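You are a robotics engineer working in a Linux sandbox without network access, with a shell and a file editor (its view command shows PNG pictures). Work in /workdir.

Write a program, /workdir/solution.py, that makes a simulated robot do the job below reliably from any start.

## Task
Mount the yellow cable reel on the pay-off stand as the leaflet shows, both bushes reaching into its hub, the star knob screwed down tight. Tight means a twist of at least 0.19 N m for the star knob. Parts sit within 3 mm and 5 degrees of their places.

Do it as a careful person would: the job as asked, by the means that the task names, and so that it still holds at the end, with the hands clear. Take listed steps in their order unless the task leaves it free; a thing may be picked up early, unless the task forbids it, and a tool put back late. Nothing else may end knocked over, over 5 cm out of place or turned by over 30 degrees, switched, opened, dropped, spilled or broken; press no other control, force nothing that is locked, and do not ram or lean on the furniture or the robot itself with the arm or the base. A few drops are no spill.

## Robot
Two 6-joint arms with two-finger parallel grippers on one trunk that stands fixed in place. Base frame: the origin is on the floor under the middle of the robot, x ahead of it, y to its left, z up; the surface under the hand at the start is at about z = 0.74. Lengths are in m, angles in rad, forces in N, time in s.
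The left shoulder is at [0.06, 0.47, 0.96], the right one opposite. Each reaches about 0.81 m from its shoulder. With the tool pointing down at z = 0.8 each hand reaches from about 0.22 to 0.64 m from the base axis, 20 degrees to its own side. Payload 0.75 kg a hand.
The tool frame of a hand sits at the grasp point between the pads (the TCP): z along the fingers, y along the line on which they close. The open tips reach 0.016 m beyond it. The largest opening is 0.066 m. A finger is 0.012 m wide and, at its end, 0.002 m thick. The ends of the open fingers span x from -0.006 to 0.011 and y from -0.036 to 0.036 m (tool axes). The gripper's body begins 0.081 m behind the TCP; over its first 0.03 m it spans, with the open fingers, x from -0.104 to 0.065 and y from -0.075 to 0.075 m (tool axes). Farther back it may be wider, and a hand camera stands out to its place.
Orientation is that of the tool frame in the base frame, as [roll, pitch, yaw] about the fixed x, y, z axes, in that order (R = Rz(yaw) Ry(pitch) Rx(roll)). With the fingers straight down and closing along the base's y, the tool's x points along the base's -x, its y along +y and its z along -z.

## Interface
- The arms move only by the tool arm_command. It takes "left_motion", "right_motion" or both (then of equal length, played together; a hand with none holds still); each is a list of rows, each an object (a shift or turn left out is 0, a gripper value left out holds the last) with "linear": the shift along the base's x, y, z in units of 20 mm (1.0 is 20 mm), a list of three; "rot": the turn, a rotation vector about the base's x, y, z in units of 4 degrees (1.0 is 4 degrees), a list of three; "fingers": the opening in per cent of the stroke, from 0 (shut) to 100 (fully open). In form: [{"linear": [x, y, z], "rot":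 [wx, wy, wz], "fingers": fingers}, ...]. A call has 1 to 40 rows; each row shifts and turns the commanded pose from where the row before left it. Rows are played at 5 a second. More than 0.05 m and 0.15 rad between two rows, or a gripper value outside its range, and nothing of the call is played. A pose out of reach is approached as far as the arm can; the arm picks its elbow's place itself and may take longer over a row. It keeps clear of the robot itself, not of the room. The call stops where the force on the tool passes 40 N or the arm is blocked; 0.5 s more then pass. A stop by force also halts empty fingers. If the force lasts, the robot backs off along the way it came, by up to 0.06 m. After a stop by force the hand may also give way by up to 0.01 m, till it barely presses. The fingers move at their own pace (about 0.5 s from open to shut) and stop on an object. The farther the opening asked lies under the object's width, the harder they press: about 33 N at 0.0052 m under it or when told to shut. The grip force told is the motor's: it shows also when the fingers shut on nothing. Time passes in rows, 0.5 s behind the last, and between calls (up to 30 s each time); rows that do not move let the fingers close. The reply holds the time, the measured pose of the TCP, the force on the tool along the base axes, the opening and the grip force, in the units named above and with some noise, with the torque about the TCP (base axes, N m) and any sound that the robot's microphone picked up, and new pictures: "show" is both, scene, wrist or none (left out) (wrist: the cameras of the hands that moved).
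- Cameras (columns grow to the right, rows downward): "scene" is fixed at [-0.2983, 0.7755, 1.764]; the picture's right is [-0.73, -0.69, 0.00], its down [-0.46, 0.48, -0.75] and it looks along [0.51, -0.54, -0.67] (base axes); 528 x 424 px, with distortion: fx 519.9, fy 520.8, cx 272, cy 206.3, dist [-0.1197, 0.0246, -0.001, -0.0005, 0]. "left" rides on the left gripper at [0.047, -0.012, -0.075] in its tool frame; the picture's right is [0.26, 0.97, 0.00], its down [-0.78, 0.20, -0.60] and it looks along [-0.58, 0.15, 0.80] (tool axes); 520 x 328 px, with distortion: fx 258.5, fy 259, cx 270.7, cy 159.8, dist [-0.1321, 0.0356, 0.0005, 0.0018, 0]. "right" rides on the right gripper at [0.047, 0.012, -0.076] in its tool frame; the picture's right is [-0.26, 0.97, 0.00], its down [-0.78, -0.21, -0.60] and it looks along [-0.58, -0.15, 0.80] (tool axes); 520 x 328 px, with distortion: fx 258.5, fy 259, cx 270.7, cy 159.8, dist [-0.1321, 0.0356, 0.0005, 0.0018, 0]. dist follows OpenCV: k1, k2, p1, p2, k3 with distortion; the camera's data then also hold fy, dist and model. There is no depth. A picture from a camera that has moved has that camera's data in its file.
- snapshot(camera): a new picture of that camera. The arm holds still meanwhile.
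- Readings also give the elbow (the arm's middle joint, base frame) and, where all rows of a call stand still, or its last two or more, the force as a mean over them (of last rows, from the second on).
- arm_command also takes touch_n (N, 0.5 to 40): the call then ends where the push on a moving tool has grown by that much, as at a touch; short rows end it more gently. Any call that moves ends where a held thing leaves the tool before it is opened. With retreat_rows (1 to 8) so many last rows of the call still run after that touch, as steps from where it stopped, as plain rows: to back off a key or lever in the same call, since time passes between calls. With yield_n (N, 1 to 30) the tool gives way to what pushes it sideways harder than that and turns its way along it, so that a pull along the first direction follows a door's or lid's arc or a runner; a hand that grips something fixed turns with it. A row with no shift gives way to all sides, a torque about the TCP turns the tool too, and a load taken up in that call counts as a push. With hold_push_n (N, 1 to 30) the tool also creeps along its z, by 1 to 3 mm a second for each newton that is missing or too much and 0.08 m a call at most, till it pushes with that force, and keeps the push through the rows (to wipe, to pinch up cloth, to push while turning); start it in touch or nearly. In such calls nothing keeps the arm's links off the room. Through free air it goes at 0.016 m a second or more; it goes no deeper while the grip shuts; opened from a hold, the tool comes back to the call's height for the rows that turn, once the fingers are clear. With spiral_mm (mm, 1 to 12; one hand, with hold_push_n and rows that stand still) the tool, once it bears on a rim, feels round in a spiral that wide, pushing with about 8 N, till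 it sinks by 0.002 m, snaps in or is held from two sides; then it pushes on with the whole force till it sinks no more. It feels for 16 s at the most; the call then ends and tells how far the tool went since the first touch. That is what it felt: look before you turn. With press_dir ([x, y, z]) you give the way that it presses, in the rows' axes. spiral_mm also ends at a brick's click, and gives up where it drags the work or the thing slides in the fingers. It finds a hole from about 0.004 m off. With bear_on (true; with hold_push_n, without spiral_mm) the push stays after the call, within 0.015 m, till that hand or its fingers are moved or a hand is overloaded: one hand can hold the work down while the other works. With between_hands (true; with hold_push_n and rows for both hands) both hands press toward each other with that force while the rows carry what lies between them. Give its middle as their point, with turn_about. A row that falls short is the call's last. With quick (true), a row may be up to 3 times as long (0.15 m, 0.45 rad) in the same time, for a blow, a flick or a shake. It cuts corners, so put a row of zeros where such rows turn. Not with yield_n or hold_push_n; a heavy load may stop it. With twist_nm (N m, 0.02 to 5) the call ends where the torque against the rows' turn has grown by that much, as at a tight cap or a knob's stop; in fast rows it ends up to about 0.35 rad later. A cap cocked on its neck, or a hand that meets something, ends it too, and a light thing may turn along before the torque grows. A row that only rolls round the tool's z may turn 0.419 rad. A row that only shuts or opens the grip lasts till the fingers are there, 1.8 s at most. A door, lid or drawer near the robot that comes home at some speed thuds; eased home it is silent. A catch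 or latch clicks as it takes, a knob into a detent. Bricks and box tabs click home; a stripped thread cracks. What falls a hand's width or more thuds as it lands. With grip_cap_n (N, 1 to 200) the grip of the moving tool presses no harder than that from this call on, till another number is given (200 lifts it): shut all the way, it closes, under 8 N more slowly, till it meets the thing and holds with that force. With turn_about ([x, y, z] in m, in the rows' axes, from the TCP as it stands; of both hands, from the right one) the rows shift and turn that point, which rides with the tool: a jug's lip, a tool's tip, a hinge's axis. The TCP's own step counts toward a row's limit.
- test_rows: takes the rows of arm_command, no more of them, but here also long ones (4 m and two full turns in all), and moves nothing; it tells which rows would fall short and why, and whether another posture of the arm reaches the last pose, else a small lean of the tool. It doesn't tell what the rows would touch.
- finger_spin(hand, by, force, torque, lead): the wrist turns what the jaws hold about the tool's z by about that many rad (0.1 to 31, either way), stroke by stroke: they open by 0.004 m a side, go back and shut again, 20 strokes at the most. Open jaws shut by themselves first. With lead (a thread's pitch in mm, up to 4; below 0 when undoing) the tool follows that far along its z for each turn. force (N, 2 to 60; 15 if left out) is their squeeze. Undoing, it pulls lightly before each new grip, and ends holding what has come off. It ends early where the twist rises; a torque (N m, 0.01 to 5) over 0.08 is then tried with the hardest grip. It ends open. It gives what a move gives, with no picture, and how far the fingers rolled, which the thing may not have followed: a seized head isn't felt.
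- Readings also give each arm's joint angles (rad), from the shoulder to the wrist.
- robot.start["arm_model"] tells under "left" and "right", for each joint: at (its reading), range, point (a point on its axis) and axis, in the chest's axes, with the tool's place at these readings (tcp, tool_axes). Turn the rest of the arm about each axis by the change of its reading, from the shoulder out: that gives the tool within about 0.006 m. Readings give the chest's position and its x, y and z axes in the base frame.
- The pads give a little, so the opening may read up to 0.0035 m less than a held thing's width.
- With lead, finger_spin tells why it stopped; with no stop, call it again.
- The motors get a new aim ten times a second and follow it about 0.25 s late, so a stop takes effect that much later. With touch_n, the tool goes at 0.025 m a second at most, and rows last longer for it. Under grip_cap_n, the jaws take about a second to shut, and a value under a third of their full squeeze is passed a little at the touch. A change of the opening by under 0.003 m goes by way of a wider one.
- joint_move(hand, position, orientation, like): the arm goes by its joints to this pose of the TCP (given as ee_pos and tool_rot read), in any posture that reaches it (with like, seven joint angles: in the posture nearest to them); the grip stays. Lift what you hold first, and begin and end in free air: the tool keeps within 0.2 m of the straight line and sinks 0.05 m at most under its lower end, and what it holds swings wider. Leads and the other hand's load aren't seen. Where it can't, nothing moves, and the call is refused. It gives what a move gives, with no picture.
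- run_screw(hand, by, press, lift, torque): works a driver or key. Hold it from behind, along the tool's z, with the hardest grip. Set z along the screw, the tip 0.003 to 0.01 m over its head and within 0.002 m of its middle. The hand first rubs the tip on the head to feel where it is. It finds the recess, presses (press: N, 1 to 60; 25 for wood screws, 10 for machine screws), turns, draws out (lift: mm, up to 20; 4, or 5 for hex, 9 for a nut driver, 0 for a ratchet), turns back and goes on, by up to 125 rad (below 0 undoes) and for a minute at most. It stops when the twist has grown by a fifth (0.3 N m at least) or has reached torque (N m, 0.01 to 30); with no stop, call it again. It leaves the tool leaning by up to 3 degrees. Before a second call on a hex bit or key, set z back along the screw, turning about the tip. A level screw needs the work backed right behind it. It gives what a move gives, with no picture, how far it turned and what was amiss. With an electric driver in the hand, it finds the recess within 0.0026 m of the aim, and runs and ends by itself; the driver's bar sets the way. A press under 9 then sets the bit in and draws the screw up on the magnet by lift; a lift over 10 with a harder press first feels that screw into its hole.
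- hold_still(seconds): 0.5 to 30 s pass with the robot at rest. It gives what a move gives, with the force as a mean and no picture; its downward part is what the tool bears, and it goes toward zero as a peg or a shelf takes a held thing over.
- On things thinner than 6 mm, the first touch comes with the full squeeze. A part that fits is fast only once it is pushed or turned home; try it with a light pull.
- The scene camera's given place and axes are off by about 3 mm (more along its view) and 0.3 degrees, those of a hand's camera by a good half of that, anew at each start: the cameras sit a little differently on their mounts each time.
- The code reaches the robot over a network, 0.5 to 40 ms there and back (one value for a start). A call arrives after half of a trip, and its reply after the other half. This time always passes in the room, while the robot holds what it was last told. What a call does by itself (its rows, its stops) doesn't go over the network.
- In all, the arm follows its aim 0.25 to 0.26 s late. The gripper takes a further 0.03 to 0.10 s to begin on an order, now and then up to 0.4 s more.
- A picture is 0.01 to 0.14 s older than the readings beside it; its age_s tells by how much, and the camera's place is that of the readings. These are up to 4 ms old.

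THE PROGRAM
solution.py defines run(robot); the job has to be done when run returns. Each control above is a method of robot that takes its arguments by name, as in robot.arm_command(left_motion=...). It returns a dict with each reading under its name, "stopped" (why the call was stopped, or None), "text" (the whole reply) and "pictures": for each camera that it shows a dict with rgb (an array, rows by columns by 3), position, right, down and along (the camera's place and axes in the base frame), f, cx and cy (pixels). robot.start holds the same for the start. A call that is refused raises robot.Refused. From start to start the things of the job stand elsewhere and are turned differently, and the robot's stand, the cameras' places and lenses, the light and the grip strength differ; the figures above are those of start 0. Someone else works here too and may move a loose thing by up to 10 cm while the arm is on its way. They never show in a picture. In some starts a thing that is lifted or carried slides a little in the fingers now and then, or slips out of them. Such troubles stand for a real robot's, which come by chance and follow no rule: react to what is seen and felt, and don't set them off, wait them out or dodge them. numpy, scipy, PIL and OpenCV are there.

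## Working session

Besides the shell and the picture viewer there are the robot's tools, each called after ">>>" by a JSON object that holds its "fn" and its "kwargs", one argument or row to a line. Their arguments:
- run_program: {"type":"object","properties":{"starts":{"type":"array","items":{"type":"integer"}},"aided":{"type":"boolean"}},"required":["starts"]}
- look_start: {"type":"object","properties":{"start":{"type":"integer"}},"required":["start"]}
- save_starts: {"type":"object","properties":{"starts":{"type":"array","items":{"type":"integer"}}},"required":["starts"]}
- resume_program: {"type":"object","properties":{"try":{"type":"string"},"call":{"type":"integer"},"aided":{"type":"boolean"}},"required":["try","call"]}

Start 0 reads:
t: 0.0
left_ee_pos: [0.3763, 0.3641, 1.1097]
left_tool_rot: [3.136, -0.014, -3.141]
left_ft_force: [0.5, -0.6, -0.6]
left_torque: [-0.02, 0.0, 0.0]
left_gripper_width: 0.0662
left_finger_force: 0.1
left_joint angles: [0.323, -0.065, 0.0, 1.48, 0.0, 1.742, 0.321]
left_elbow: [0.0966, 0.4582, 1.2658]
right_ee_pos: [0.2854, -0.0441, 1.0644]
right_tool_rot: [-3.126, -0.009, -3.136]
right_ft_force: [-1.1, 0.3, -0.7]
right_torque: [0.03, 0.03, 0.01]
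right_gripper_width: 0.066
right_finger_force: 0.0
right_joint angles: [1.084, 0.487, 0.0, 0.859, 0.0, 1.813, 1.079]
right_elbow: [0.1505, -0.2979, 1.1962]
chest position: [-0.0002, 0.0001, 0.96]
chest axes: [[1.0, -0.0002, 0.0], [0.0002, 1.0, 0.0], [0.0, 0.0, 1.0]]
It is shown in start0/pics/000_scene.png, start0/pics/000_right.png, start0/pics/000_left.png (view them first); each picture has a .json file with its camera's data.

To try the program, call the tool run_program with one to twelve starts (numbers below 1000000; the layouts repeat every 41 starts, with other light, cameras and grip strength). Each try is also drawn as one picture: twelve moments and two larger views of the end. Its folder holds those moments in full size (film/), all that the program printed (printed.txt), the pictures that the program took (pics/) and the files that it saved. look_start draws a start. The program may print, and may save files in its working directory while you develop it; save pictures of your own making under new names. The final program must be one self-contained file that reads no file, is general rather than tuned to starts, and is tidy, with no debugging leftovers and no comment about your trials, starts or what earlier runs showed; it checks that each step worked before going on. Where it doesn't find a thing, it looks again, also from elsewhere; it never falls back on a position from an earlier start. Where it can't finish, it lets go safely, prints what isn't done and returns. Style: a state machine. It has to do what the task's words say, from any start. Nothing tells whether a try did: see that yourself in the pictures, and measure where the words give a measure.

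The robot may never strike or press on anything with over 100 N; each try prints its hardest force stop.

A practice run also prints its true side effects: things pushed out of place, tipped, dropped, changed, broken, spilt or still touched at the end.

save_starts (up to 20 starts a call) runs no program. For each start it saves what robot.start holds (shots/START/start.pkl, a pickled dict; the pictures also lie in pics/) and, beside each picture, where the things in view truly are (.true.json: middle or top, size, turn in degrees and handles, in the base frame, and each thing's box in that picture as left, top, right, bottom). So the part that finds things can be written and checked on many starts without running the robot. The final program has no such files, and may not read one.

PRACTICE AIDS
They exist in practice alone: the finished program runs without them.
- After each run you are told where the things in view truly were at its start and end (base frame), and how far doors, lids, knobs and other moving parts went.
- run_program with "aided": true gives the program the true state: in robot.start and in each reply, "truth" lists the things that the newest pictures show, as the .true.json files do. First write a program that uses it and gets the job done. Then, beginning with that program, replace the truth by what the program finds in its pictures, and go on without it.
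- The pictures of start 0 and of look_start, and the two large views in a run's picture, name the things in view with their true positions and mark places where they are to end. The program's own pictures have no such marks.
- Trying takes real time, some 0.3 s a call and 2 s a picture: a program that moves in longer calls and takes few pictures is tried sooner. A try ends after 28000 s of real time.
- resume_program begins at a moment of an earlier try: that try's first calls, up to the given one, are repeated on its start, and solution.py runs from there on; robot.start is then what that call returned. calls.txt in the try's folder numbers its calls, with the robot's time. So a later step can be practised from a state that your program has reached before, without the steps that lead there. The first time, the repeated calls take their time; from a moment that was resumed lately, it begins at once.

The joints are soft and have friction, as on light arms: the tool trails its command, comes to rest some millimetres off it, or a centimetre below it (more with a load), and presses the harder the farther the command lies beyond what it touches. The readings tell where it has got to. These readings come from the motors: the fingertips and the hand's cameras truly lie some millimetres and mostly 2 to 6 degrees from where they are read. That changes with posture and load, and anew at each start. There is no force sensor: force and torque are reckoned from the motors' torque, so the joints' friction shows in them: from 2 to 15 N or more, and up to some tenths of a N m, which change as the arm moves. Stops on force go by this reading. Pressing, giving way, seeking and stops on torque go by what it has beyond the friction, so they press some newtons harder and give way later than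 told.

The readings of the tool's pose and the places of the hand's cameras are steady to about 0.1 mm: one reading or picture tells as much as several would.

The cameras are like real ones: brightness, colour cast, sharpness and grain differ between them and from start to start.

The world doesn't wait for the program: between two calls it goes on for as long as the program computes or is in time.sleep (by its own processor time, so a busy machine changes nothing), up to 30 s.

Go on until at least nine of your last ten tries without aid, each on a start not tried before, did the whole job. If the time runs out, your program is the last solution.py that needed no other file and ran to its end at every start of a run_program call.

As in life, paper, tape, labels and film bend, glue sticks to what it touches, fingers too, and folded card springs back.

```bash
cd /workdir; ls -laR . | head -50; for f in start0/pics/*.json; do echo $f; cat $f; echo; done; nproc; free -g; python3 -c "import cv2, scipy, numpy; print(cv2.__version__, scipy.__version__, numpy.__version__)"
```

```text
.:
total 16
drwxr-xr-x  4 agent agent 4096 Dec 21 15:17 .
drwxr-xr-x 22 root  root  4096 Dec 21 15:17 ..
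drwxr-xr-x  2 agent agent 4096 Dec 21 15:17 pics
drwxr-xr-x  3 agent agent 4096 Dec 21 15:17 start0

./pics:
total 8
drwxr-xr-x 2 agent agent 4096 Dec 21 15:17 .
drwxr-xr-x 4 agent agent 4096 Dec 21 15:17 ..

./start0:
total 12
drwxr-xr-x 3 agent agent 4096 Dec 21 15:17 .
drwxr-xr-x 4 agent agent 4096 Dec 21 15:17 ..
drwxr-xr-x 2 agent agent 4096 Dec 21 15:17 pics

./start0/pics:
total 720
drwxr-xr-x 2 agent agent   4096 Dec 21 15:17 .
drwxr-xr-x 3 agent agent   4096 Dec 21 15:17 ..
-rw-r--r-- 1 agent agent    275 Jan  1  1970 000_left.json
-rw-r--r-- 1 agent agent 196128 Jan  1  1970 000_left.png
-rw-r--r-- 1 agent agent    278 Jan  1  1970 000_right.json
-rw-r--r-- 1 agent agent 226736 Jan  1  1970 000_right.png
-rw-r--r-- 1 agent agent    278 Jan  1  1970 000_scene.json
-rw-r--r-- 1 agent agent 288717 Jan  1  1970 000_scene.png
start0/pics/000_left.json
{"position": [0.3312, 0.3509, 1.1853], "right": [-0.2554, 0.9668, 0.0078], "down": [0.7839, 0.2024, 0.587], "along": [0.5659, 0.1561, -0.8095], "f": 258.5, "cx": 270.7, "cy": 159.8, "fy": 259.0, "dist": [-0.1321, 0.0356, 0.0005, 0.0018, 0], "model": "radial", "age_s": 0.104}
start0/pics/000_right.json
{"position": [0.2387, -0.0311, 1.1399], "right": [0.2505, 0.968, -0.0183], "down": [0.7814, -0.1911, 0.5939], "along": [0.5715, -0.1631, -0.8043], "f": 258.5, "cx": 270.7, "cy": 159.8, "fy": 259.0, "dist": [-0.1321, 0.0356, 0.0005, 0.0018, 0], "model": "radial", "age_s": 0.121}
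start0/pics/000_scene.json
{"position": [-0.2983, 0.7755, 1.764], "right": [-0.7267, -0.6869, 0.0], "down": [-0.4577, 0.4842, -0.7457], "along": [0.5122, -0.5419, -0.6663], "f": 519.9, "cx": 272.0, "cy": 206.3, "fy": 520.8, "dist": [-0.1197, 0.0246, -0.001, -0.0005, 0], "model": "radial", "age_s": 0.123}
2
               total        used        free      shared  buff/cache   available
Mem:               3           0           3           0           0           3
Swap:              0           0           0
4.12.0 1.16.1 2.3.5
```

View /workdir/start0/pics/000_scene.png

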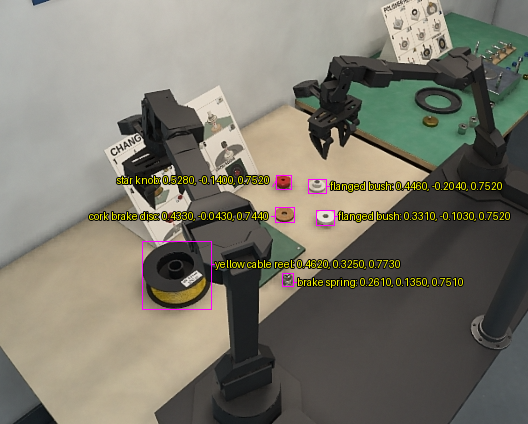

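View /workdir/start0/pics/000_right.png

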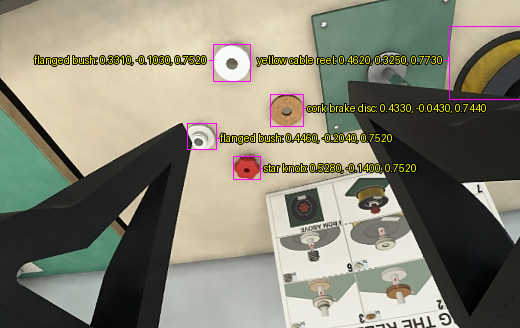

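View /workdir/start0/pics/000_left.png

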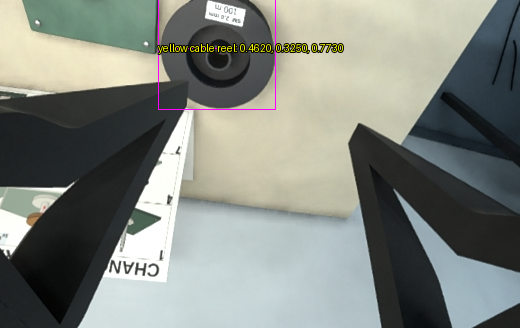

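>>> {"fn": "save_starts", "kwargs": {
  "starts": [0,1,2,3,4,5,6,7,8,9,10,11,12,13,14,15,16,17,18,19]
}}

```text
shots/0: start.pkl, pics/000_scene.true.json, pics/000_right.true.json, pics/000_left.true.json
shots/1: start.pkl, pics/000_scene.true.json, pics/000_right.true.json, pics/000_left.true.json
shots/2: start.pkl, pics/000_scene.true.json, pics/000_right.true.json, pics/000_left.true.json
shots/3: start.pkl, pics/000_scene.true.json, pics/000_right.true.json, pics/000_left.true.json
shots/4: start.pkl, pics/000_scene.true.json, pics/000_right.true.json, pics/000_left.true.json
shots/5: start.pkl, pics/000_scene.true.json, pics/000_right.true.json, pics/000_left.true.json
shots/6: start.pkl, pics/000_scene.true.json, pics/000_right.true.json, pics/000_left.true.json
shots/7: start.pkl, pics/000_scene.true.json, pics/000_right.true.json, pics/000_left.true.json
shots/8: start.pkl, pics/000_scene.true.json, pics/000_right.true.json, pics/000_left.true.json
shots/9: start.pkl, pics/000_scene.true.json, pics/000_right.true.json, pics/000_left.true.json
shots/10: start.pkl, pics/000_scene.true.json, pics/000_right.true.json, pics/000_left.true.json
shots/11: start.pkl, pics/000_scene.true.json, pics/000_right.true.json, pics/000_left.true.json
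shots/12: start.pkl, pics/000_scene.true.json, pics/000_right.true.json, pics/000_left.true.json
shots/13: start.pkl, 
shots/14: start.pkl, 
shots/15: start.pkl, 
shots/16: start.pkl, pics/000_scene.true.json, pics/000_right.true.json, pics/000_left.true.json
shots/17: start.pkl, pics/000_scene.true.json, pics/000_right.true.json, pics/000_left.true.json
shots/18: start.pkl, pics/000_scene.true.json, pics/000_right.true.json, pics/000_left.true.json
shots/19: start.pkl, pics/000_scene.true.json, pics/000_right.true.json, pics/000_left.true.json
```

>>> {"fn": "look_start", "kwargs": {
  "start": 1
}}

```text
t: 0.0
left_ee_pos: [0.303, 0.182, 1.0799]
left_tool_rot: [3.129, -0.011, 3.14]
left_ft_force: [0.2, 0.0, 0.2]
left_torque: [0.02, 0.0, -0.04]
left_gripper_width: 0.0658
left_finger_force: 0.0
left_joint angles: [0.869, 0.072, 0.0, 1.415, 0.002, 1.67, 0.867]
left_elbow: [0.1107, 0.4077, 1.2546]
right_ee_pos: [0.2804, -0.0688, 1.066]
right_tool_rot: [-3.131, -0.007, -3.138]
right_ft_force: [-0.3, -0.2, -0.1]
right_torque: [-0.01, -0.01, -0.03]
right_gripper_width: 0.0658
right_finger_force: 0.1
right_joint angles: [1.068, 0.37, 0.0, 1.04, 0.002, 1.742, 1.063]
right_elbow: [0.141, -0.3249, 1.2213]
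chest position: [0.0002, 0.0001, 0.96]
chest axes: [[1.0, -0.0002, 0.0], [0.0002, 1.0, 0.0], [0.0, 0.0, 1.0]]
pictures: runs/002_start1/pics/000_scene.png, runs/002_start1/pics/000_right.png, runs/002_start1/pics/000_left.png
```

```bash
cd /workdir; ls shots/0 shots/0/pics shots/13 shots/13/pics; cat shots/0/pics/000_scene.true.json; echo; cat shots/0/pics/000_right.true.json; python3 -c "
import pickle
d=pickle.load(open('shots/0/start.pkl','rb'))
for k,v in d.items():
    if k=='pictures':
        for c,p in v.items(): print(c,{a:(b if a!='rgb' else b.shape) for a,b in p.items()})
    else: print(k,v)
"
```

```text
shots/0:
pics
start.pkl

shots/0/pics:
000_left.json
000_left.png
000_left.true.json
000_right.json
000_right.png
000_right.true.json
000_scene.json
000_scene.png
000_scene.true.json

shots/13:
pics
start.pkl

shots/13/pics:
000_left.json
000_left.png
000_right.json
000_right.png
000_scene.json
000_scene.png
{"time_s": 0.0, "things": [{"name": "cork brake disc", "centre": [0.433, -0.043, 0.744], "size": [0.056, 0.056, 0.009], "yaw": 145.0, "tilt": 0, "foot_top_z": [0.74, 0.749], "box": [275, 207, 294, 222]}, {"name": "flanged bush", "centre": [0.446, -0.204, 0.752], "size": [0.052, 0.052, 0.024], "yaw": -19.0, "tilt": 0, "foot_top_z": [0.74, 0.764], "box": [308, 179, 326, 193]}, {"name": "yellow cable reel", "centre": [0.462, 0.325, 0.773], "size": [0.164, 0.164, 0.066], "yaw": -90.0, "tilt": 0, "foot_top_z": [0.74, 0.806], "box": [142, 241, 211, 309]}, {"name": "flanged bush", "centre": [0.331, -0.103, 0.752], "size": [0.052, 0.052, 0.024], "yaw": -106.0, "tilt": 180, "foot_top_z": [0.74, 0.764], "box": [316, 210, 334, 225]}, {"name": "brake spring", "centre": [0.261, 0.135, 0.751], "size": [0.028, 0.027, 0.022], "yaw": -63.0, "tilt": 0, "foot_top_z": [0.74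, 0.762], "box": [282, 273, 293, 286]}, {"name": "star knob", "centre": [0.528, -0.14, 0.752], "size": [0.049, 0.049, 0.024], "yaw": -21.0, "tilt": 0, "foot_top_z": [0.74, 0.764], "box": [276, 175, 291, 189]}]}
{"time_s": 0.0, "things": [{"name": "cork brake disc", "centre": [0.433, -0.043, 0.744], "size": [0.056, 0.056, 0.009], "yaw": 145.0, "tilt": 0, "foot_top_z": [0.74, 0.749], "box": [270, 94, 303, 126]}, {"name": "flanged bush", "centre": [0.446, -0.204, 0.752], "size": [0.052, 0.052, 0.024], "yaw": -19.0, "tilt": 0, "foot_top_z": [0.74, 0.764], "box": [187, 123, 216, 149]}, {"name": "yellow cable reel", "centre": [0.462, 0.325, 0.773], "size": [0.164, 0.164, 0.066], "yaw": -90.0, "tilt": 0, "foot_top_z": [0.74, 0.806], "box": [449, 26, 547, 99]}, {"name": "flanged bush", "centre": [0.331, -0.103, 0.752], "size": [0.052, 0.052, 0.024], "yaw": -106.0, "tilt": 180, "foot_top_z": [0.74, 0.764], "box": [213, 44, 250, 81]}, {"name": "brake spring", "centre": [0.261, 0.135, 0.751], "size": [0.028, 0.027, 0.022], "yaw": -63.0, "tilt": 0, "foot_top_z": [0.74, 0.762]}, {"name": "star knob", "centre": [0.528, -0.14, 0.752], "size": [0.049, 0.049, 0.024], "yaw": -21.0, "tilt": 0, "foot_top_z": [0.74, 0.764], "box": [233, 156, 260, 179]}]}stopped None
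text t: 0.0
left_ee_pos: [0.3763, 0.3641, 1.1097]
left_tool_rot: [3.136, -0.014, -3.141]
left_ft_force: [0.5, -0.6, -0.6]
left_torque: [-0.02, 0.0, 0.0]
left_gripper_width: 0.0662
left_finger_force: 0.1
left_joint angles: [0.323, -0.065, 0.0, 1.48, 0.0, 1.742, 0.321]
left_elbow: [0.0966, 0.4582, 1.2658]
right_ee_pos: [0.2854, -0.0441, 1.0644]
right_tool_rot: [-3.126, -0.009, -3.136]
right_ft_force: [-1.1, 0.3, -0.7]
right_torque: [0.03, 0.03, 0.01]
right_gripper_width: 0.066
right_finger_force: 0.0
right_joint angles: [1.084, 0.487, 0.0, 0.859, 0.0, 1.813, 1.079]
right_elbow: [0.1505, -0.2979, 1.1962]
chest position: [-0.0002, 0.0001, 0.96]
chest axes: [[1.0, -0.0002, 0.0], [0.0002, 1.0, 0.0], [0.0, 0.0, 1.0]]
t 0.0
left_ee_pos [0.3763, 0.3641, 1.1097]
left_tool_rot [3.136, -0.014, -3.141]
left_ft_force [0.5, -0.6, -0.6]
left_torque [-0.02, 0.0, 0.0]
left_gripper_width 0.0662
left_finger_force 0.1
left_joint angles [0.323, -0.065, 0.0, 1.48, 0.0, 1.742, 0.321]
left_elbow [0.0966, 0.4582, 1.2658]
right_ee_pos [0.2854, -0.0441, 1.0644]
right_tool_rot [-3.126, -0.009, -3.136]
right_ft_force [-1.1, 0.3, -0.7]
right_torque [0.03, 0.03, 0.01]
right_gripper_width 0.066
right_finger_force 0.0
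right_joint angles [1.084, 0.487, 0.0, 0.859, 0.0, 1.813, 1.079]
right_elbow [0.1505, -0.2979, 1.1962]
chest position [-0.0002, 0.0001, 0.96]
chest axes [[1.0, -0.0002, 0.0], [0.0002, 1.0, 0.0], [0.0, 0.0, 1.0]]
scene {'position': array([-0.2983,  0.7755,  1.764 ]), 'right': array([-0.7267, -0.6869,  0.    ]), 'down': array([-0.4577,  0.4842, -0.7457]), 'along': array([ 0.5122, -0.5419, -0.6663]), 'f': 519.9, 'cx': 272.0, 'cy': 206.3, 'fy': 520.8, 'dist': array([-0.1197,  0.0246, -0.001 , -0.0005,  0.    ]), 'model': 'radial', 'age_s': 0.123, 'rgb': (424, 528, 3)}
right {'position': array([ 0.2387, -0.0311,  1.1399]), 'right': array([ 0.2505,  0.968 , -0.0183]), 'down': array([ 0.7814, -0.1911,  0.5939]), 'along': array([ 0.5715, -0.1631, -0.8043]), 'f': 258.5, 'cx': 270.7, 'cy': 159.8, 'fy': 259.0, 'dist': array([-0.1321,  0.0356,  0.0005,  0.0018,  0.    ]), 'model': 'radial', 'age_s': 0.121, 'rgb': (328, 520, 3)}
left {'position': array([0.3312, 0.3509, 1.1853]), 'right': array([-0.2554,  0.9668,  0.0078]), 'down': array([0.7839, 0.2024, 0.587 ]), 'along': array([ 0.5659,  0.1561, -0.8095]), 'f': 258.5, 'cx': 270.7, 'cy': 159.8, 'fy': 259.0, 'dist': array([-0.1321,  0.0356,  0.0005,  0.0018,  0.    ]), 'model': 'radial', 'age_s': 0.104, 'rgb': (328, 520, 3)}
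arm_model {'left': {'at': [0.32289, -0.06388, 0.0, 1.47986, -0.00087, 1.74114, 0.32149], 'range': [[-3.05433, 3.05433], [-1.81514, 1.22173], [0.0, 0.0], [0.03491, 3.10669], [-3.05433, 3.05433], [-1.8326, 2.19911], [-3.05433, 3.05433]], 'point': [[0.06, 0.47, -0.048], [0.06, 0.47, 0.0], [0.06, 0.47, 0.0], [0.0982, 0.4572, 0.3032], [0.2856, 0.3945, 0.334], [0.3793, 0.3632, 0.3494], [0.3778, 0.3638, 0.2447]], 'axis': [[0.0, 0.0, -1.0], [0.3173, 0.9483, 0.0], [0.0, 0.0, 0.0], [0.3173, 0.9483, 0.0], [-0.937, 0.3135, -0.154], [0.3171, 0.9484, 0.0008], [0.0147, -0.0057, 0.9999]], 'slides': [False, False, False, False, False, False, False], 'tcp': [0.3765, 0.3643, 0.1497], 'tool_axes': [[-0.9999, 0.0005, 0.0139], [0.0005, 1.0, 0.0057], [-0.0139, 0.0057, -0.9999]]}, 'right': {'at': [1.0842, 0.4873, 0.0, 0.85835, 0.00017, 1.81392, 1.07809], 'range': [[-3.05433, 3.05433], [-1.81514, 1.22173], [0.0, 0.0], [0.03491, 3.10669], [-3.05433, 3.05433], [-1.8326, 2.19911], [-3.05433, 3.05433]], 'point': [[0.06, -0.47, -0.0481], [0.06, -0.47, 0.0], [0.06, -0.47, 0.0], [0.1503, -0.2993, 0.2372], [0.2414, -0.127, 0.2818], [0.287, -0.0408, 0.3042], [0.2861, -0.0425, 0.1994]], 'axis': [[0.0, 0.0, 1.0], [-0.8839, 0.4676, 0.0], [0.0, 0.0, 0.0], [-0.8839, 0.4676, 0.0], [0.4558, 0.8616, 0.2232], [-0.884, 0.4676, 0.0002], [-0.0086, -0.0158, -0.9998]], 'slides': [False, False, False, False, False, False, False], 'tcp': [0.2854, -0.044, 0.1044], 'tool_axes': [[-1.0, -0.0054, 0.0079], [-0.0055, 0.9999, -0.0158], [-0.0078, -0.0158, -0.9998]]}}
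```

View /workdir/runs/002_start1/pics/000_scene.png

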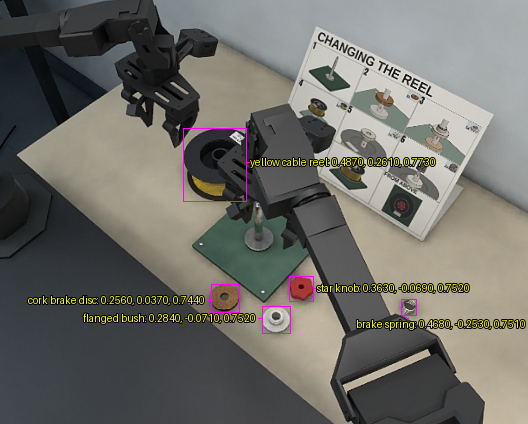

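```bash
cd /workdir; mkdir -p view; python3 -c "
import pickle, numpy as np, cv2
ims=[]
for s in range(20):
    d=pickle.load(open(f'shots/{s}/start.pkl','rb'))
    p=d['pictures']['scene']
    im=p['rgb'][:,:,::-1].copy()
    print(s,im.shape,p['position'],p['along'],p['f'],p['dist'],d['left_ee_pos'],d['right_ee_pos'],d['chest position'],d['pictures']['left']['f'],d['pictures']['left']['rgb'].shape,d['pictures']['left']['cx'],d['pictures']['left']['dist'])
    im=cv2.resize(im,(528,424))
    cv2.putText(im,str(s),(5,25),0,0.9,(0,0,255),2)
    ims.append(im)
for k in range(2):
    a=ims[k*9:k*9+9]
    cv2.imwrite(f'view/m{k}.png',np.vstack([np.hstack(a[i*3:i*3+3]) for i in range(3)]))
"
python3 - <<'E'
import json,glob,os
for s in range(20):
    th={}
    for c in ['scene','left','right']:
        f=f'/workdir/shots/{s}/pics/000_{c}.true.json'
        if os.path.exists(f):
            for t in json.load(open(f))['things']:
                th[(t['name'],tuple(t['centre']))]=t
    print(s)
    for k,t in sorted(th.items()): print('   ',t['name'],t['centre'],t['size'],t['yaw'],t['tilt'],t['foot_top_z'],{a:b for a,b in t.items() if a not in ('name','centre','size','yaw','tilt','foot_top_z','box')})
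E
```

```text
0 (424, 528, 3) [-0.2983  0.7755  1.764 ] [ 0.5122 -0.5419 -0.6663] 519.9 [-0.1197  0.0246 -0.001  -0.0005  0.    ] [0.3763, 0.3641, 1.1097] [0.2854, -0.0441, 1.0644] [-0.0002, 0.0001, 0.96] 258.5 (328, 520, 3) 270.7 [-0.1321  0.0356  0.0005  0.0018  0.    ]
1 (424, 528, 3) [-0.0356 -0.3224  1.6683] [ 0.455   0.3829 -0.8039] 519.9 [-0.1197  0.0246 -0.001  -0.0005  0.    ] [0.303, 0.182, 1.0799] [0.2804, -0.0688, 1.066] [0.0002, 0.0001, 0.96] 258.5 (328, 520, 3) 270.7 [-0.1321  0.0356  0.0005  0.0018  0.    ]
2 (424, 528, 3) [ 0.1029 -0.7     1.4247] [ 0.4537  0.6806 -0.5753] 460.5 [-0.1197  0.0246 -0.001  -0.0005  0.    ] [0.33, 0.1268, 1.0446] [0.3365, -0.1049, 1.0439] [-0.0, -0.0001, 0.96] 258.5 (328, 520, 3) 270.7 [-0.1321  0.0356  0.0005  0.0018  0.    ]
3 (424, 528, 3) [ 0.2827 -1.1117  1.697 ] [ 0.1603  0.7391 -0.6543] 519.9 [-0.1197  0.0246 -0.001  -0.0005  0.    ] [0.2849, 0.0431, 1.0441] [0.3645, -0.2822, 1.0989] [0.0001, 0.0, 0.9599] 258.5 (328, 520, 3) 270.7 [-0.1321  0.0356  0.0005  0.0018  0.    ]
4 (424, 528, 3) [-0.1081 -1.1209  2.0875] [ 0.2579  0.6566 -0.7088] 519.9 [-0.1197  0.0246 -0.001  -0.0005  0.    ] [0.3147, 0.1617, 1.045] [0.3241, -0.1393, 1.0449] [-0.0001, 0.0001, 0.9599] 258.5 (328, 520, 3) 270.7 [-0.1321  0.0356  0.0005  0.0018  0.    ]
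5 (424, 528, 3) [0.1375 0.8425 1.4603] [ 0.3192 -0.6926 -0.6469] 393.0 [-0.1197  0.0246 -0.001  -0.0005  0.    ] [0.2942, 0.1973, 1.1307] [0.2723, -0.0954, 1.074] [-0.0, 0.0001, 0.96] 258.5 (328, 520, 3) 270.7 [-0.1321  0.0356  0.0005  0.0018  0.    ]
6 (424, 528, 3) [ 0.1426 -0.74    1.4398] [ 0.3253  0.7321 -0.5984] 405.5 [-0.1197  0.0246 -0.001  -0.0005  0.    ] [0.2801, 0.0673, 1.0446] [0.3122, -0.1654, 1.045] [0.0001, -0.0, 0.9599] 258.5 (328, 520, 3) 270.7 [-0.1321  0.0356  0.0005  0.0018  0.    ]
7 (424, 528, 3) [-0.0323 -0.0215  1.7842] [ 0.4003  0.0345 -0.9158] 499.0 [-0.1197  0.0246 -0.001  -0.0005  0.    ] [0.259, 0.129, 1.0948] [0.2712, -0.0987, 1.0733] [-0.0, -0.0, 0.9602] 258.5 (328, 520, 3) 270.7 [-0.1321  0.0356  0.0005  0.0018  0.    ]
8 (424, 528, 3) [-0.0116  1.0431  1.6293] [ 0.4289 -0.6901 -0.5829] 519.9 [-0.1197  0.0246 -0.001  -0.0005  0.    ] [0.3257, 0.2615, 1.1135] [0.2855, -0.0416, 1.0437] [-0.0001, -0.0, 0.9601] 258.5 (328, 520, 3) 270.7 [-0.1321  0.0356  0.0005  0.0018  0.    ]
9 (424, 528, 3) [-0.4892 -1.0225  1.9187] [ 0.4969  0.6497 -0.5753] 519.9 [-0.1197  0.0246 -0.001  -0.0005  0.    ] [0.3199, 0.1493, 1.0449] [0.3406, -0.0912, 1.044] [-0.0, 0.0, 0.9599] 258.5 (328, 520, 3) 270.7 [-0.1321  0.0356  0.0005  0.0018  0.    ]
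10 (424, 528, 3) [ 0.0421 -0.6431  1.937 ] [ 0.2671  0.507  -0.8195] 519.9 [-0.1197  0.0246 -0.001  -0.0005  0.    ] [0.2615, 0.1245, 1.1055] [0.3206, -0.148, 1.0455] [0.0, -0.0001, 0.9601] 258.5 (328, 520, 3) 270.7 [-0.1321  0.0356  0.0005  0.0018  0.    ]
11 (424, 528, 3) [2.0000e-03 3.2260e-01 2.1175e+00] [ 0.2361 -0.2066 -0.9495] 519.9 [-0.1197  0.0246 -0.001  -0.0005  0.    ] [0.2685, 0.1071, 1.1077] [0.3321, -0.1182, 1.0445] [-0.0001, 0.0001, 0.96] 258.5 (328, 520, 3) 270.7 [-0.1321  0.0356  0.0005  0.0018  0.    ]
12 (424, 528, 3) [0.0865 0.7874 1.3791] [ 0.3221 -0.743  -0.5867] 491.1 [-0.1197  0.0246 -0.001  -0.0005  0.    ] [0.3488, 0.2294, 1.0454] [0.2792, -0.0714, 1.0649] [0.0, -0.0001, 0.9599] 258.5 (328, 520, 3) 270.7 [-0.1321  0.0356  0.0005  0.0018  0.    ]
13 (424, 528, 3) [ 0.0628 -0.7379  1.4663] [ 0.2701  0.6942 -0.6672] 484.4 [-0.1197  0.0246 -0.001  -0.0005  0.    ] [0.283, 0.0552, 1.0441] [0.3664, -0.1994, 1.0449] [0.0, -0.0003, 0.96] 258.5 (328, 520, 3) 270.7 [-0.1321  0.0356  0.0005  0.0018  0.    ]
14 (424, 528, 3) [ 0.2973 -0.6822  1.4085] [ 0.0964  0.8071 -0.5826] 433.0 [-0.1197  0.0246 -0.001  -0.0005  0.    ] [0.3264, 0.1348, 1.0443] [0.2627, -0.1198, 1.0721] [-0.0, -0.0001, 0.9602] 258.5 (328, 520, 3) 270.7 [-0.1321  0.0356  0.0005  0.0018  0.    ]
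15 (424, 528, 3) [ 0.1891 -0.7908  1.5298] [ 0.2227  0.6821 -0.6965] 428.5 [-0.1197  0.0246 -0.001  -0.0005  0.    ] [0.282, 0.0615, 1.0444] [0.3425, -0.239, 1.0726] [-0.0, -0.0001, 0.9602] 258.5 (328, 520, 3) 270.7 [-0.1321  0.0356  0.0005  0.0018  0.    ]
16 (424, 528, 3) [ 0.1877 -0.5538  1.6461] [ 0.184   0.5353 -0.8244] 424.8 [-0.1197  0.0246 -0.001  -0.0005  0.    ] [0.2861, 0.0365, 1.0436] [0.2764, -0.22, 1.1622] [0.0, 0.0, 0.96] 258.5 (328, 520, 3) 270.7 [-0.1321  0.0356  0.0005  0.0018  0.    ]
17 (424, 528, 3) [-0.2407  0.5103  2.024 ] [ 0.4596 -0.3878 -0.799 ] 519.9 [-0.1197  0.0246 -0.001  -0.0005  0.    ] [0.3329, 0.1187, 1.0444] [0.309, -0.1711, 1.0681] [0.0001, -0.0, 0.96] 258.5 (328, 520, 3) 270.7 [-0.1321  0.0356  0.0005  0.0018  0.    ]
18 (424, 528, 3) [ 0.231  -0.9022  1.3953] [ 0.1351  0.8054 -0.5771] 393.2 [-0.1197  0.0246 -0.001  -0.0005  0.    ] [0.2879, -0.0036, 1.0433] [0.3141, -0.2768, 1.1464] [-0.0001, -0.0001, 0.9599] 258.5 (328, 520, 3) 270.7 [-0.1321  0.0356  0.0005  0.0018  0.    ]
19 (424, 528, 3) [-0.2377  0.8046  2.2267] [ 0.3349 -0.4833 -0.8089] 519.9 [-0.1197  0.0246 -0.001  -0.0005  0.    ] [0.2792, 0.0732, 1.076] [0.3568, -0.2166, 1.0455] [0.0, 0.0001, 0.9602] 258.5 (328, 520, 3) 270.7 [-0.1321  0.0356  0.0005  0.0018  0.    ]
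0
    brake spring [0.261, 0.135, 0.751] [0.028, 0.027, 0.022] -63.0 0 [0.74, 0.762] {}
    cork brake disc [0.433, -0.043, 0.744] [0.056, 0.056, 0.009] 145.0 0 [0.74, 0.749] {}
    flanged bush [0.331, -0.103, 0.752] [0.052, 0.052, 0.024] -106.0 180 [0.74, 0.764] {}
    flanged bush [0.446, -0.204, 0.752] [0.052, 0.052, 0.024] -19.0 0 [0.74, 0.764] {}
    star knob [0.528, -0.14, 0.752] [0.049, 0.049, 0.024] -21.0 0 [0.74, 0.764] {}
    yellow cable reel [0.462, 0.325, 0.773] [0.164, 0.164, 0.066] -90.0 0 [0.74, 0.806] {}
1
    brake spring [0.468, -0.253, 0.751] [0.028, 0.027, 0.022] 113.0 0 [0.74, 0.762] {}
    cork brake disc [0.256, 0.037, 0.744] [0.056, 0.056, 0.009] 36.0 0 [0.74, 0.749] {}
    flanged bush [0.284, -0.071, 0.752] [0.052, 0.052, 0.024] 36.0 0 [0.74, 0.764] {}
    flanged bush [0.404, -0.152, 0.752] [0.052, 0.052, 0.024] -67.0 180 [0.74, 0.764] {}
    star knob [0.363, -0.069, 0.752] [0.049, 0.049, 0.024] 82.0 0 [0.74, 0.764] {}
    yellow cable reel [0.487, 0.261, 0.773] [0.164, 0.164, 0.066] 86.0 0 [0.74, 0.806] {}
2
    brake spring [0.354, -0.124, 0.751] [0.028, 0.027, 0.022] 96.0 0 [0.74, 0.762] {}
    cork brake disc [0.333, -0.039, 0.744] [0.056, 0.056, 0.009] 22.0 0 [0.74, 0.749] {}
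    flanged bush [0.34, -0.233, 0.752] [0.052, 0.052, 0.024] -87.0 0 [0.74, 0.764] {}
    flanged bush [0.557, -0.161, 0.752] [0.052, 0.052, 0.024] -117.0 180 [0.74, 0.764] {}
    star knob [0.608, -0.262, 0.752] [0.049, 0.049, 0.024] -94.0 0 [0.74, 0.764] {}
    yellow cable reel [0.552, 0.244, 0.773] [0.164, 0.164, 0.066] 0.0 0 [0.74, 0.806] {}
3
    brake spring [0.401, -0.368, 0.751] [0.028, 0.027, 0.022] 80.0 0 [0.74, 0.762] {}
    cork brake disc [0.405, -0.222, 0.744] [0.056, 0.056, 0.009] -68.0 0 [0.74, 0.749] {}
    flanged bush [0.46, -0.483, 0.752] [0.052, 0.052, 0.024] 21.0 0 [0.74, 0.764] {}
    flanged bush [0.54, -0.219, 0.752] [0.052, 0.052, 0.024] -73.0 180 [0.74, 0.764] {}
    star knob [0.606, -0.439, 0.752] [0.049, 0.049, 0.024] 52.0 0 [0.74, 0.764] {}
    yellow cable reel [0.525, 0.138, 0.773] [0.164, 0.164, 0.066] 2.0 0 [0.74, 0.806] {}
4
    brake spring [0.281, -0.242, 0.751] [0.028, 0.027, 0.022] -5.0 0 [0.74, 0.762] {}
    cork brake disc [0.249, -0.06, 0.744] [0.056, 0.056, 0.009] -160.0 0 [0.74, 0.749] {}
    flanged bush [0.363, -0.171, 0.752] [0.052, 0.052, 0.024] -90.0 180 [0.74, 0.764] {}
    flanged bush [0.495, -0.279, 0.752] [0.052, 0.052, 0.024] -124.0 0 [0.74, 0.764] {}
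    star knob [0.507, -0.124, 0.752] [0.049, 0.049, 0.024] 133.0 0 [0.74, 0.764] {}
    yellow cable reel [0.384, 0.272, 0.773] [0.164, 0.164, 0.066] 107.0 0 [0.74, 0.806] {}
5
    brake spring [0.453, -0.128, 0.751] [0.028, 0.027, 0.022] -150.0 0 [0.74, 0.762] {}
    cork brake disc [0.366, -0.183, 0.744] [0.056, 0.056, 0.009] -58.0 0 [0.74, 0.749] {}
    flanged bush [0.347, -0.287, 0.752] [0.052, 0.052, 0.024] -48.0 0 [0.74, 0.764] {}
    flanged bush [0.373, 0.008, 0.752] [0.052, 0.052, 0.024] -110.0 180 [0.74, 0.764] {}
    star knob [0.566, -0.088, 0.752] [0.049, 0.049, 0.024] 129.0 0 [0.74, 0.764] {}
    yellow cable reel [0.424, 0.425, 0.773] [0.164, 0.164, 0.066] -145.0 0 [0.74, 0.806] {}
6
    brake spring [0.535, -0.243, 0.751] [0.028, 0.027, 0.022] -130.0 0 [0.74, 0.762] {}
    cork brake disc [0.362, -0.332, 0.744] [0.056, 0.056, 0.009] -23.0 0 [0.74, 0.749] {}
    flanged bush [0.365, -0.124, 0.752] [0.052, 0.052, 0.024] -112.0 180 [0.74, 0.764] {}
    flanged bush [0.626, -0.288, 0.752] [0.052, 0.052, 0.024] 55.0 0 [0.74, 0.764] {}
    star knob [0.604, -0.075, 0.752] [0.049, 0.049, 0.024] -120.0 0 [0.74, 0.764] {}
    yellow cable reel [0.461, 0.375, 0.773] [0.164, 0.164, 0.066] 65.0 0 [0.74, 0.806] {}
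7
    brake spring [0.387, -0.084, 0.751] [0.028, 0.027, 0.022] -141.0 0 [0.74, 0.762] {}
    cork brake disc [0.426, -0.304, 0.744] [0.056, 0.056, 0.009] -7.0 0 [0.74, 0.749] {}
    flanged bush [0.239, -0.066, 0.752] [0.052, 0.052, 0.024] 25.0 0 [0.74, 0.764] {}
    flanged bush [0.326, -0.147, 0.752] [0.052, 0.052, 0.024] -82.0 180 [0.74, 0.764] {}
    star knob [0.451, -0.11, 0.752] [0.049, 0.049, 0.024] -169.0 0 [0.74, 0.764] {}
    yellow cable reel [0.337, 0.27, 0.773] [0.164, 0.164, 0.066] -120.0 0 [0.74, 0.806] {}
8
    brake spring [0.326, 0.121, 0.751] [0.028, 0.027, 0.022] 134.0 0 [0.74, 0.762] {}
    cork brake disc [0.357, 0.015, 0.744] [0.056, 0.056, 0.009] 134.0 0 [0.74, 0.749] {}
    flanged bush [0.416, -0.1, 0.752] [0.052, 0.052, 0.024] -76.0 180 [0.74, 0.764] {}
    flanged bush [0.462, -0.239, 0.752] [0.052, 0.052, 0.024] 53.0 0 [0.74, 0.764] {}
    star knob [0.555, -0.215, 0.752] [0.049, 0.049, 0.024] -21.0 0 [0.74, 0.764] {}
    yellow cable reel [0.471, 0.325, 0.773] [0.164, 0.164, 0.066] 17.0 0 [0.74, 0.806] {}
9
    brake spring [0.519, -0.085, 0.751] [0.028, 0.027, 0.022] -67.0 0 [0.74, 0.762] {}
    cork brake disc [0.548, -0.226, 0.744] [0.056, 0.056, 0.009] -106.0 0 [0.74, 0.749] {}
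    flanged bush [0.329, -0.019, 0.752] [0.052, 0.052, 0.024] -54.0 180 [0.74, 0.764] {}
    flanged bush [0.428, -0.016, 0.752] [0.052, 0.052, 0.024] 75.0 0 [0.74, 0.764] {}
    pay-off leaflet [0.712, 0.087, 0.873] [0.42, 0.193, 0.265] -87.0 0 [0.74, 1.005] {}
    star knob [0.526, 0.124, 0.752] [0.049, 0.049, 0.024] -124.0 0 [0.74, 0.764] {}
    yellow cable reel [0.302, 0.323, 0.773] [0.164, 0.164, 0.066] -90.0 0 [0.74, 0.806] {}
10
    brake spring [0.303, -0.164, 0.751] [0.028, 0.027, 0.022] -86.0 0 [0.74, 0.762] {}
    cork brake disc [0.466, -0.239, 0.744] [0.056, 0.056, 0.009] -7.0 0 [0.74, 0.749] {}
    flanged bush [0.337, -0.29, 0.752] [0.052, 0.052, 0.024] -123.0 0 [0.74, 0.764] {}
    flanged bush [0.538, -0.099, 0.752] [0.052, 0.052, 0.024] -101.0 180 [0.74, 0.764] {}
    star knob [0.392, -0.086, 0.752] [0.049, 0.049, 0.024] -171.0 0 [0.74, 0.764] {}
    yellow cable reel [0.476, 0.315, 0.773] [0.164, 0.164, 0.066] 90.0 0 [0.74, 0.806] {}
11
    brake spring [0.441, -0.131, 0.751] [0.028, 0.027, 0.022] -76.0 0 [0.74, 0.762] {}
    cork brake disc [0.327, -0.221, 0.744] [0.056, 0.056, 0.009] 18.0 0 [0.74, 0.749] {}
    flanged bush [0.265, -0.052, 0.752] [0.052, 0.052, 0.024] -13.0 0 [0.74, 0.764] {}
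    flanged bush [0.373, -0.112, 0.752] [0.052, 0.052, 0.024] -90.0 180 [0.74, 0.764] {}
    star knob [0.266, -0.343, 0.752] [0.049, 0.049, 0.024] 49.0 0 [0.74, 0.764] {}
    yellow cable reel [0.357, 0.252, 0.773] [0.164, 0.164, 0.066] -76.0 0 [0.74, 0.806] {}
12
    brake spring [0.455, -0.149, 0.751] [0.028, 0.027, 0.022] 18.0 0 [0.74, 0.762] {}
    cork brake disc [0.395, -0.079, 0.744] [0.056, 0.056, 0.009] 87.0 0 [0.74, 0.749] {}
    flanged bush [0.301, -0.147, 0.752] [0.052, 0.052, 0.024] -109.0 180 [0.74, 0.764] {}
    flanged bush [0.484, -0.085, 0.752] [0.052, 0.052, 0.024] -77.0 0 [0.74, 0.764] {}
    star knob [0.249, -0.019, 0.752] [0.049, 0.049, 0.024] 135.0 0 [0.74, 0.764] {}
    yellow cable reel [0.397, 0.291, 0.773] [0.164, 0.164, 0.066] 35.0 0 [0.74, 0.806] {}
13
14
15
16
    brake spring [0.42, -0.375, 0.751] [0.028, 0.027, 0.022] 136.0 0 [0.74, 0.762] {}
    cork brake disc [0.318, -0.091, 0.744] [0.056, 0.056, 0.009] 145.0 0 [0.74, 0.749] {}
    flanged bush [0.364, -0.21, 0.752] [0.052, 0.052, 0.024] 118.0 0 [0.74, 0.764] {}
    flanged bush [0.562, -0.182, 0.752] [0.052, 0.052, 0.024] -67.0 180 [0.74, 0.764] {}
    star knob [0.508, -0.278, 0.752] [0.049, 0.049, 0.024] -96.0 0 [0.74, 0.764] {}
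    yellow cable reel [0.503, 0.22, 0.773] [0.164, 0.164, 0.066] 104.0 0 [0.74, 0.806] {}
17
    brake spring [0.492, -0.184, 0.751] [0.028, 0.027, 0.022] 173.0 0 [0.74, 0.762] {}
    cork brake disc [0.281, -0.055, 0.744] [0.056, 0.056, 0.009] -55.0 0 [0.74, 0.749] {}
    flanged bush [0.511, -0.277, 0.752] [0.052, 0.052, 0.024] -119.0 180 [0.74, 0.764] {}
    flanged bush [0.618, -0.341, 0.752] [0.052, 0.052, 0.024] -121.0 0 [0.74, 0.764] {}
    star knob [0.286, -0.235, 0.752] [0.049, 0.049, 0.024] -106.0 0 [0.74, 0.764] {}
    yellow cable reel [0.456, 0.229, 0.773] [0.164, 0.164, 0.066] -149.0 0 [0.74, 0.806] {}
18
    brake spring [0.338, -0.372, 0.751] [0.028, 0.027, 0.022] 132.0 0 [0.74, 0.762] {}
    cork brake disc [0.416, -0.476, 0.744] [0.056, 0.056, 0.009] 138.0 0 [0.74, 0.749] {}
    flanged bush [0.552, -0.325, 0.752] [0.052, 0.052, 0.024] -68.0 180 [0.74, 0.764] {}
    flanged bush [0.555, -0.206, 0.752] [0.052, 0.052, 0.024] -130.0 0 [0.74, 0.764] {}
    star knob [0.354, -0.09, 0.752] [0.049, 0.049, 0.024] 151.0 0 [0.74, 0.764] {}
    yellow cable reel [0.458, 0.17, 0.773] [0.164, 0.164, 0.066] 95.0 0 [0.74, 0.806] {}
19
    brake spring [0.381, -0.132, 0.751] [0.028, 0.027, 0.022] 138.0 0 [0.74, 0.762] {}
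    cork brake disc [0.436, -0.216, 0.744] [0.056, 0.056, 0.009] 43.0 0 [0.74, 0.749] {}
    flanged bush [0.283, -0.197, 0.752] [0.052, 0.052, 0.024] -67.0 180 [0.74, 0.764] {}
    flanged bush [0.316, -0.385, 0.752] [0.052, 0.052, 0.024] 169.0 0 [0.74, 0.764] {}
    pay-off leaflet [0.609, -0.036, 0.873] [0.42, 0.193, 0.265] -93.0 0 [0.74, 1.005] {}
    star knob [0.255, -0.085, 0.752] [0.049, 0.049, 0.024] 126.0 0 [0.74, 0.764] {}
    yellow cable reel [0.359, 0.227, 0.773] [0.164, 0.164, 0.066] 93.0 0 [0.74, 0.806] {}
```

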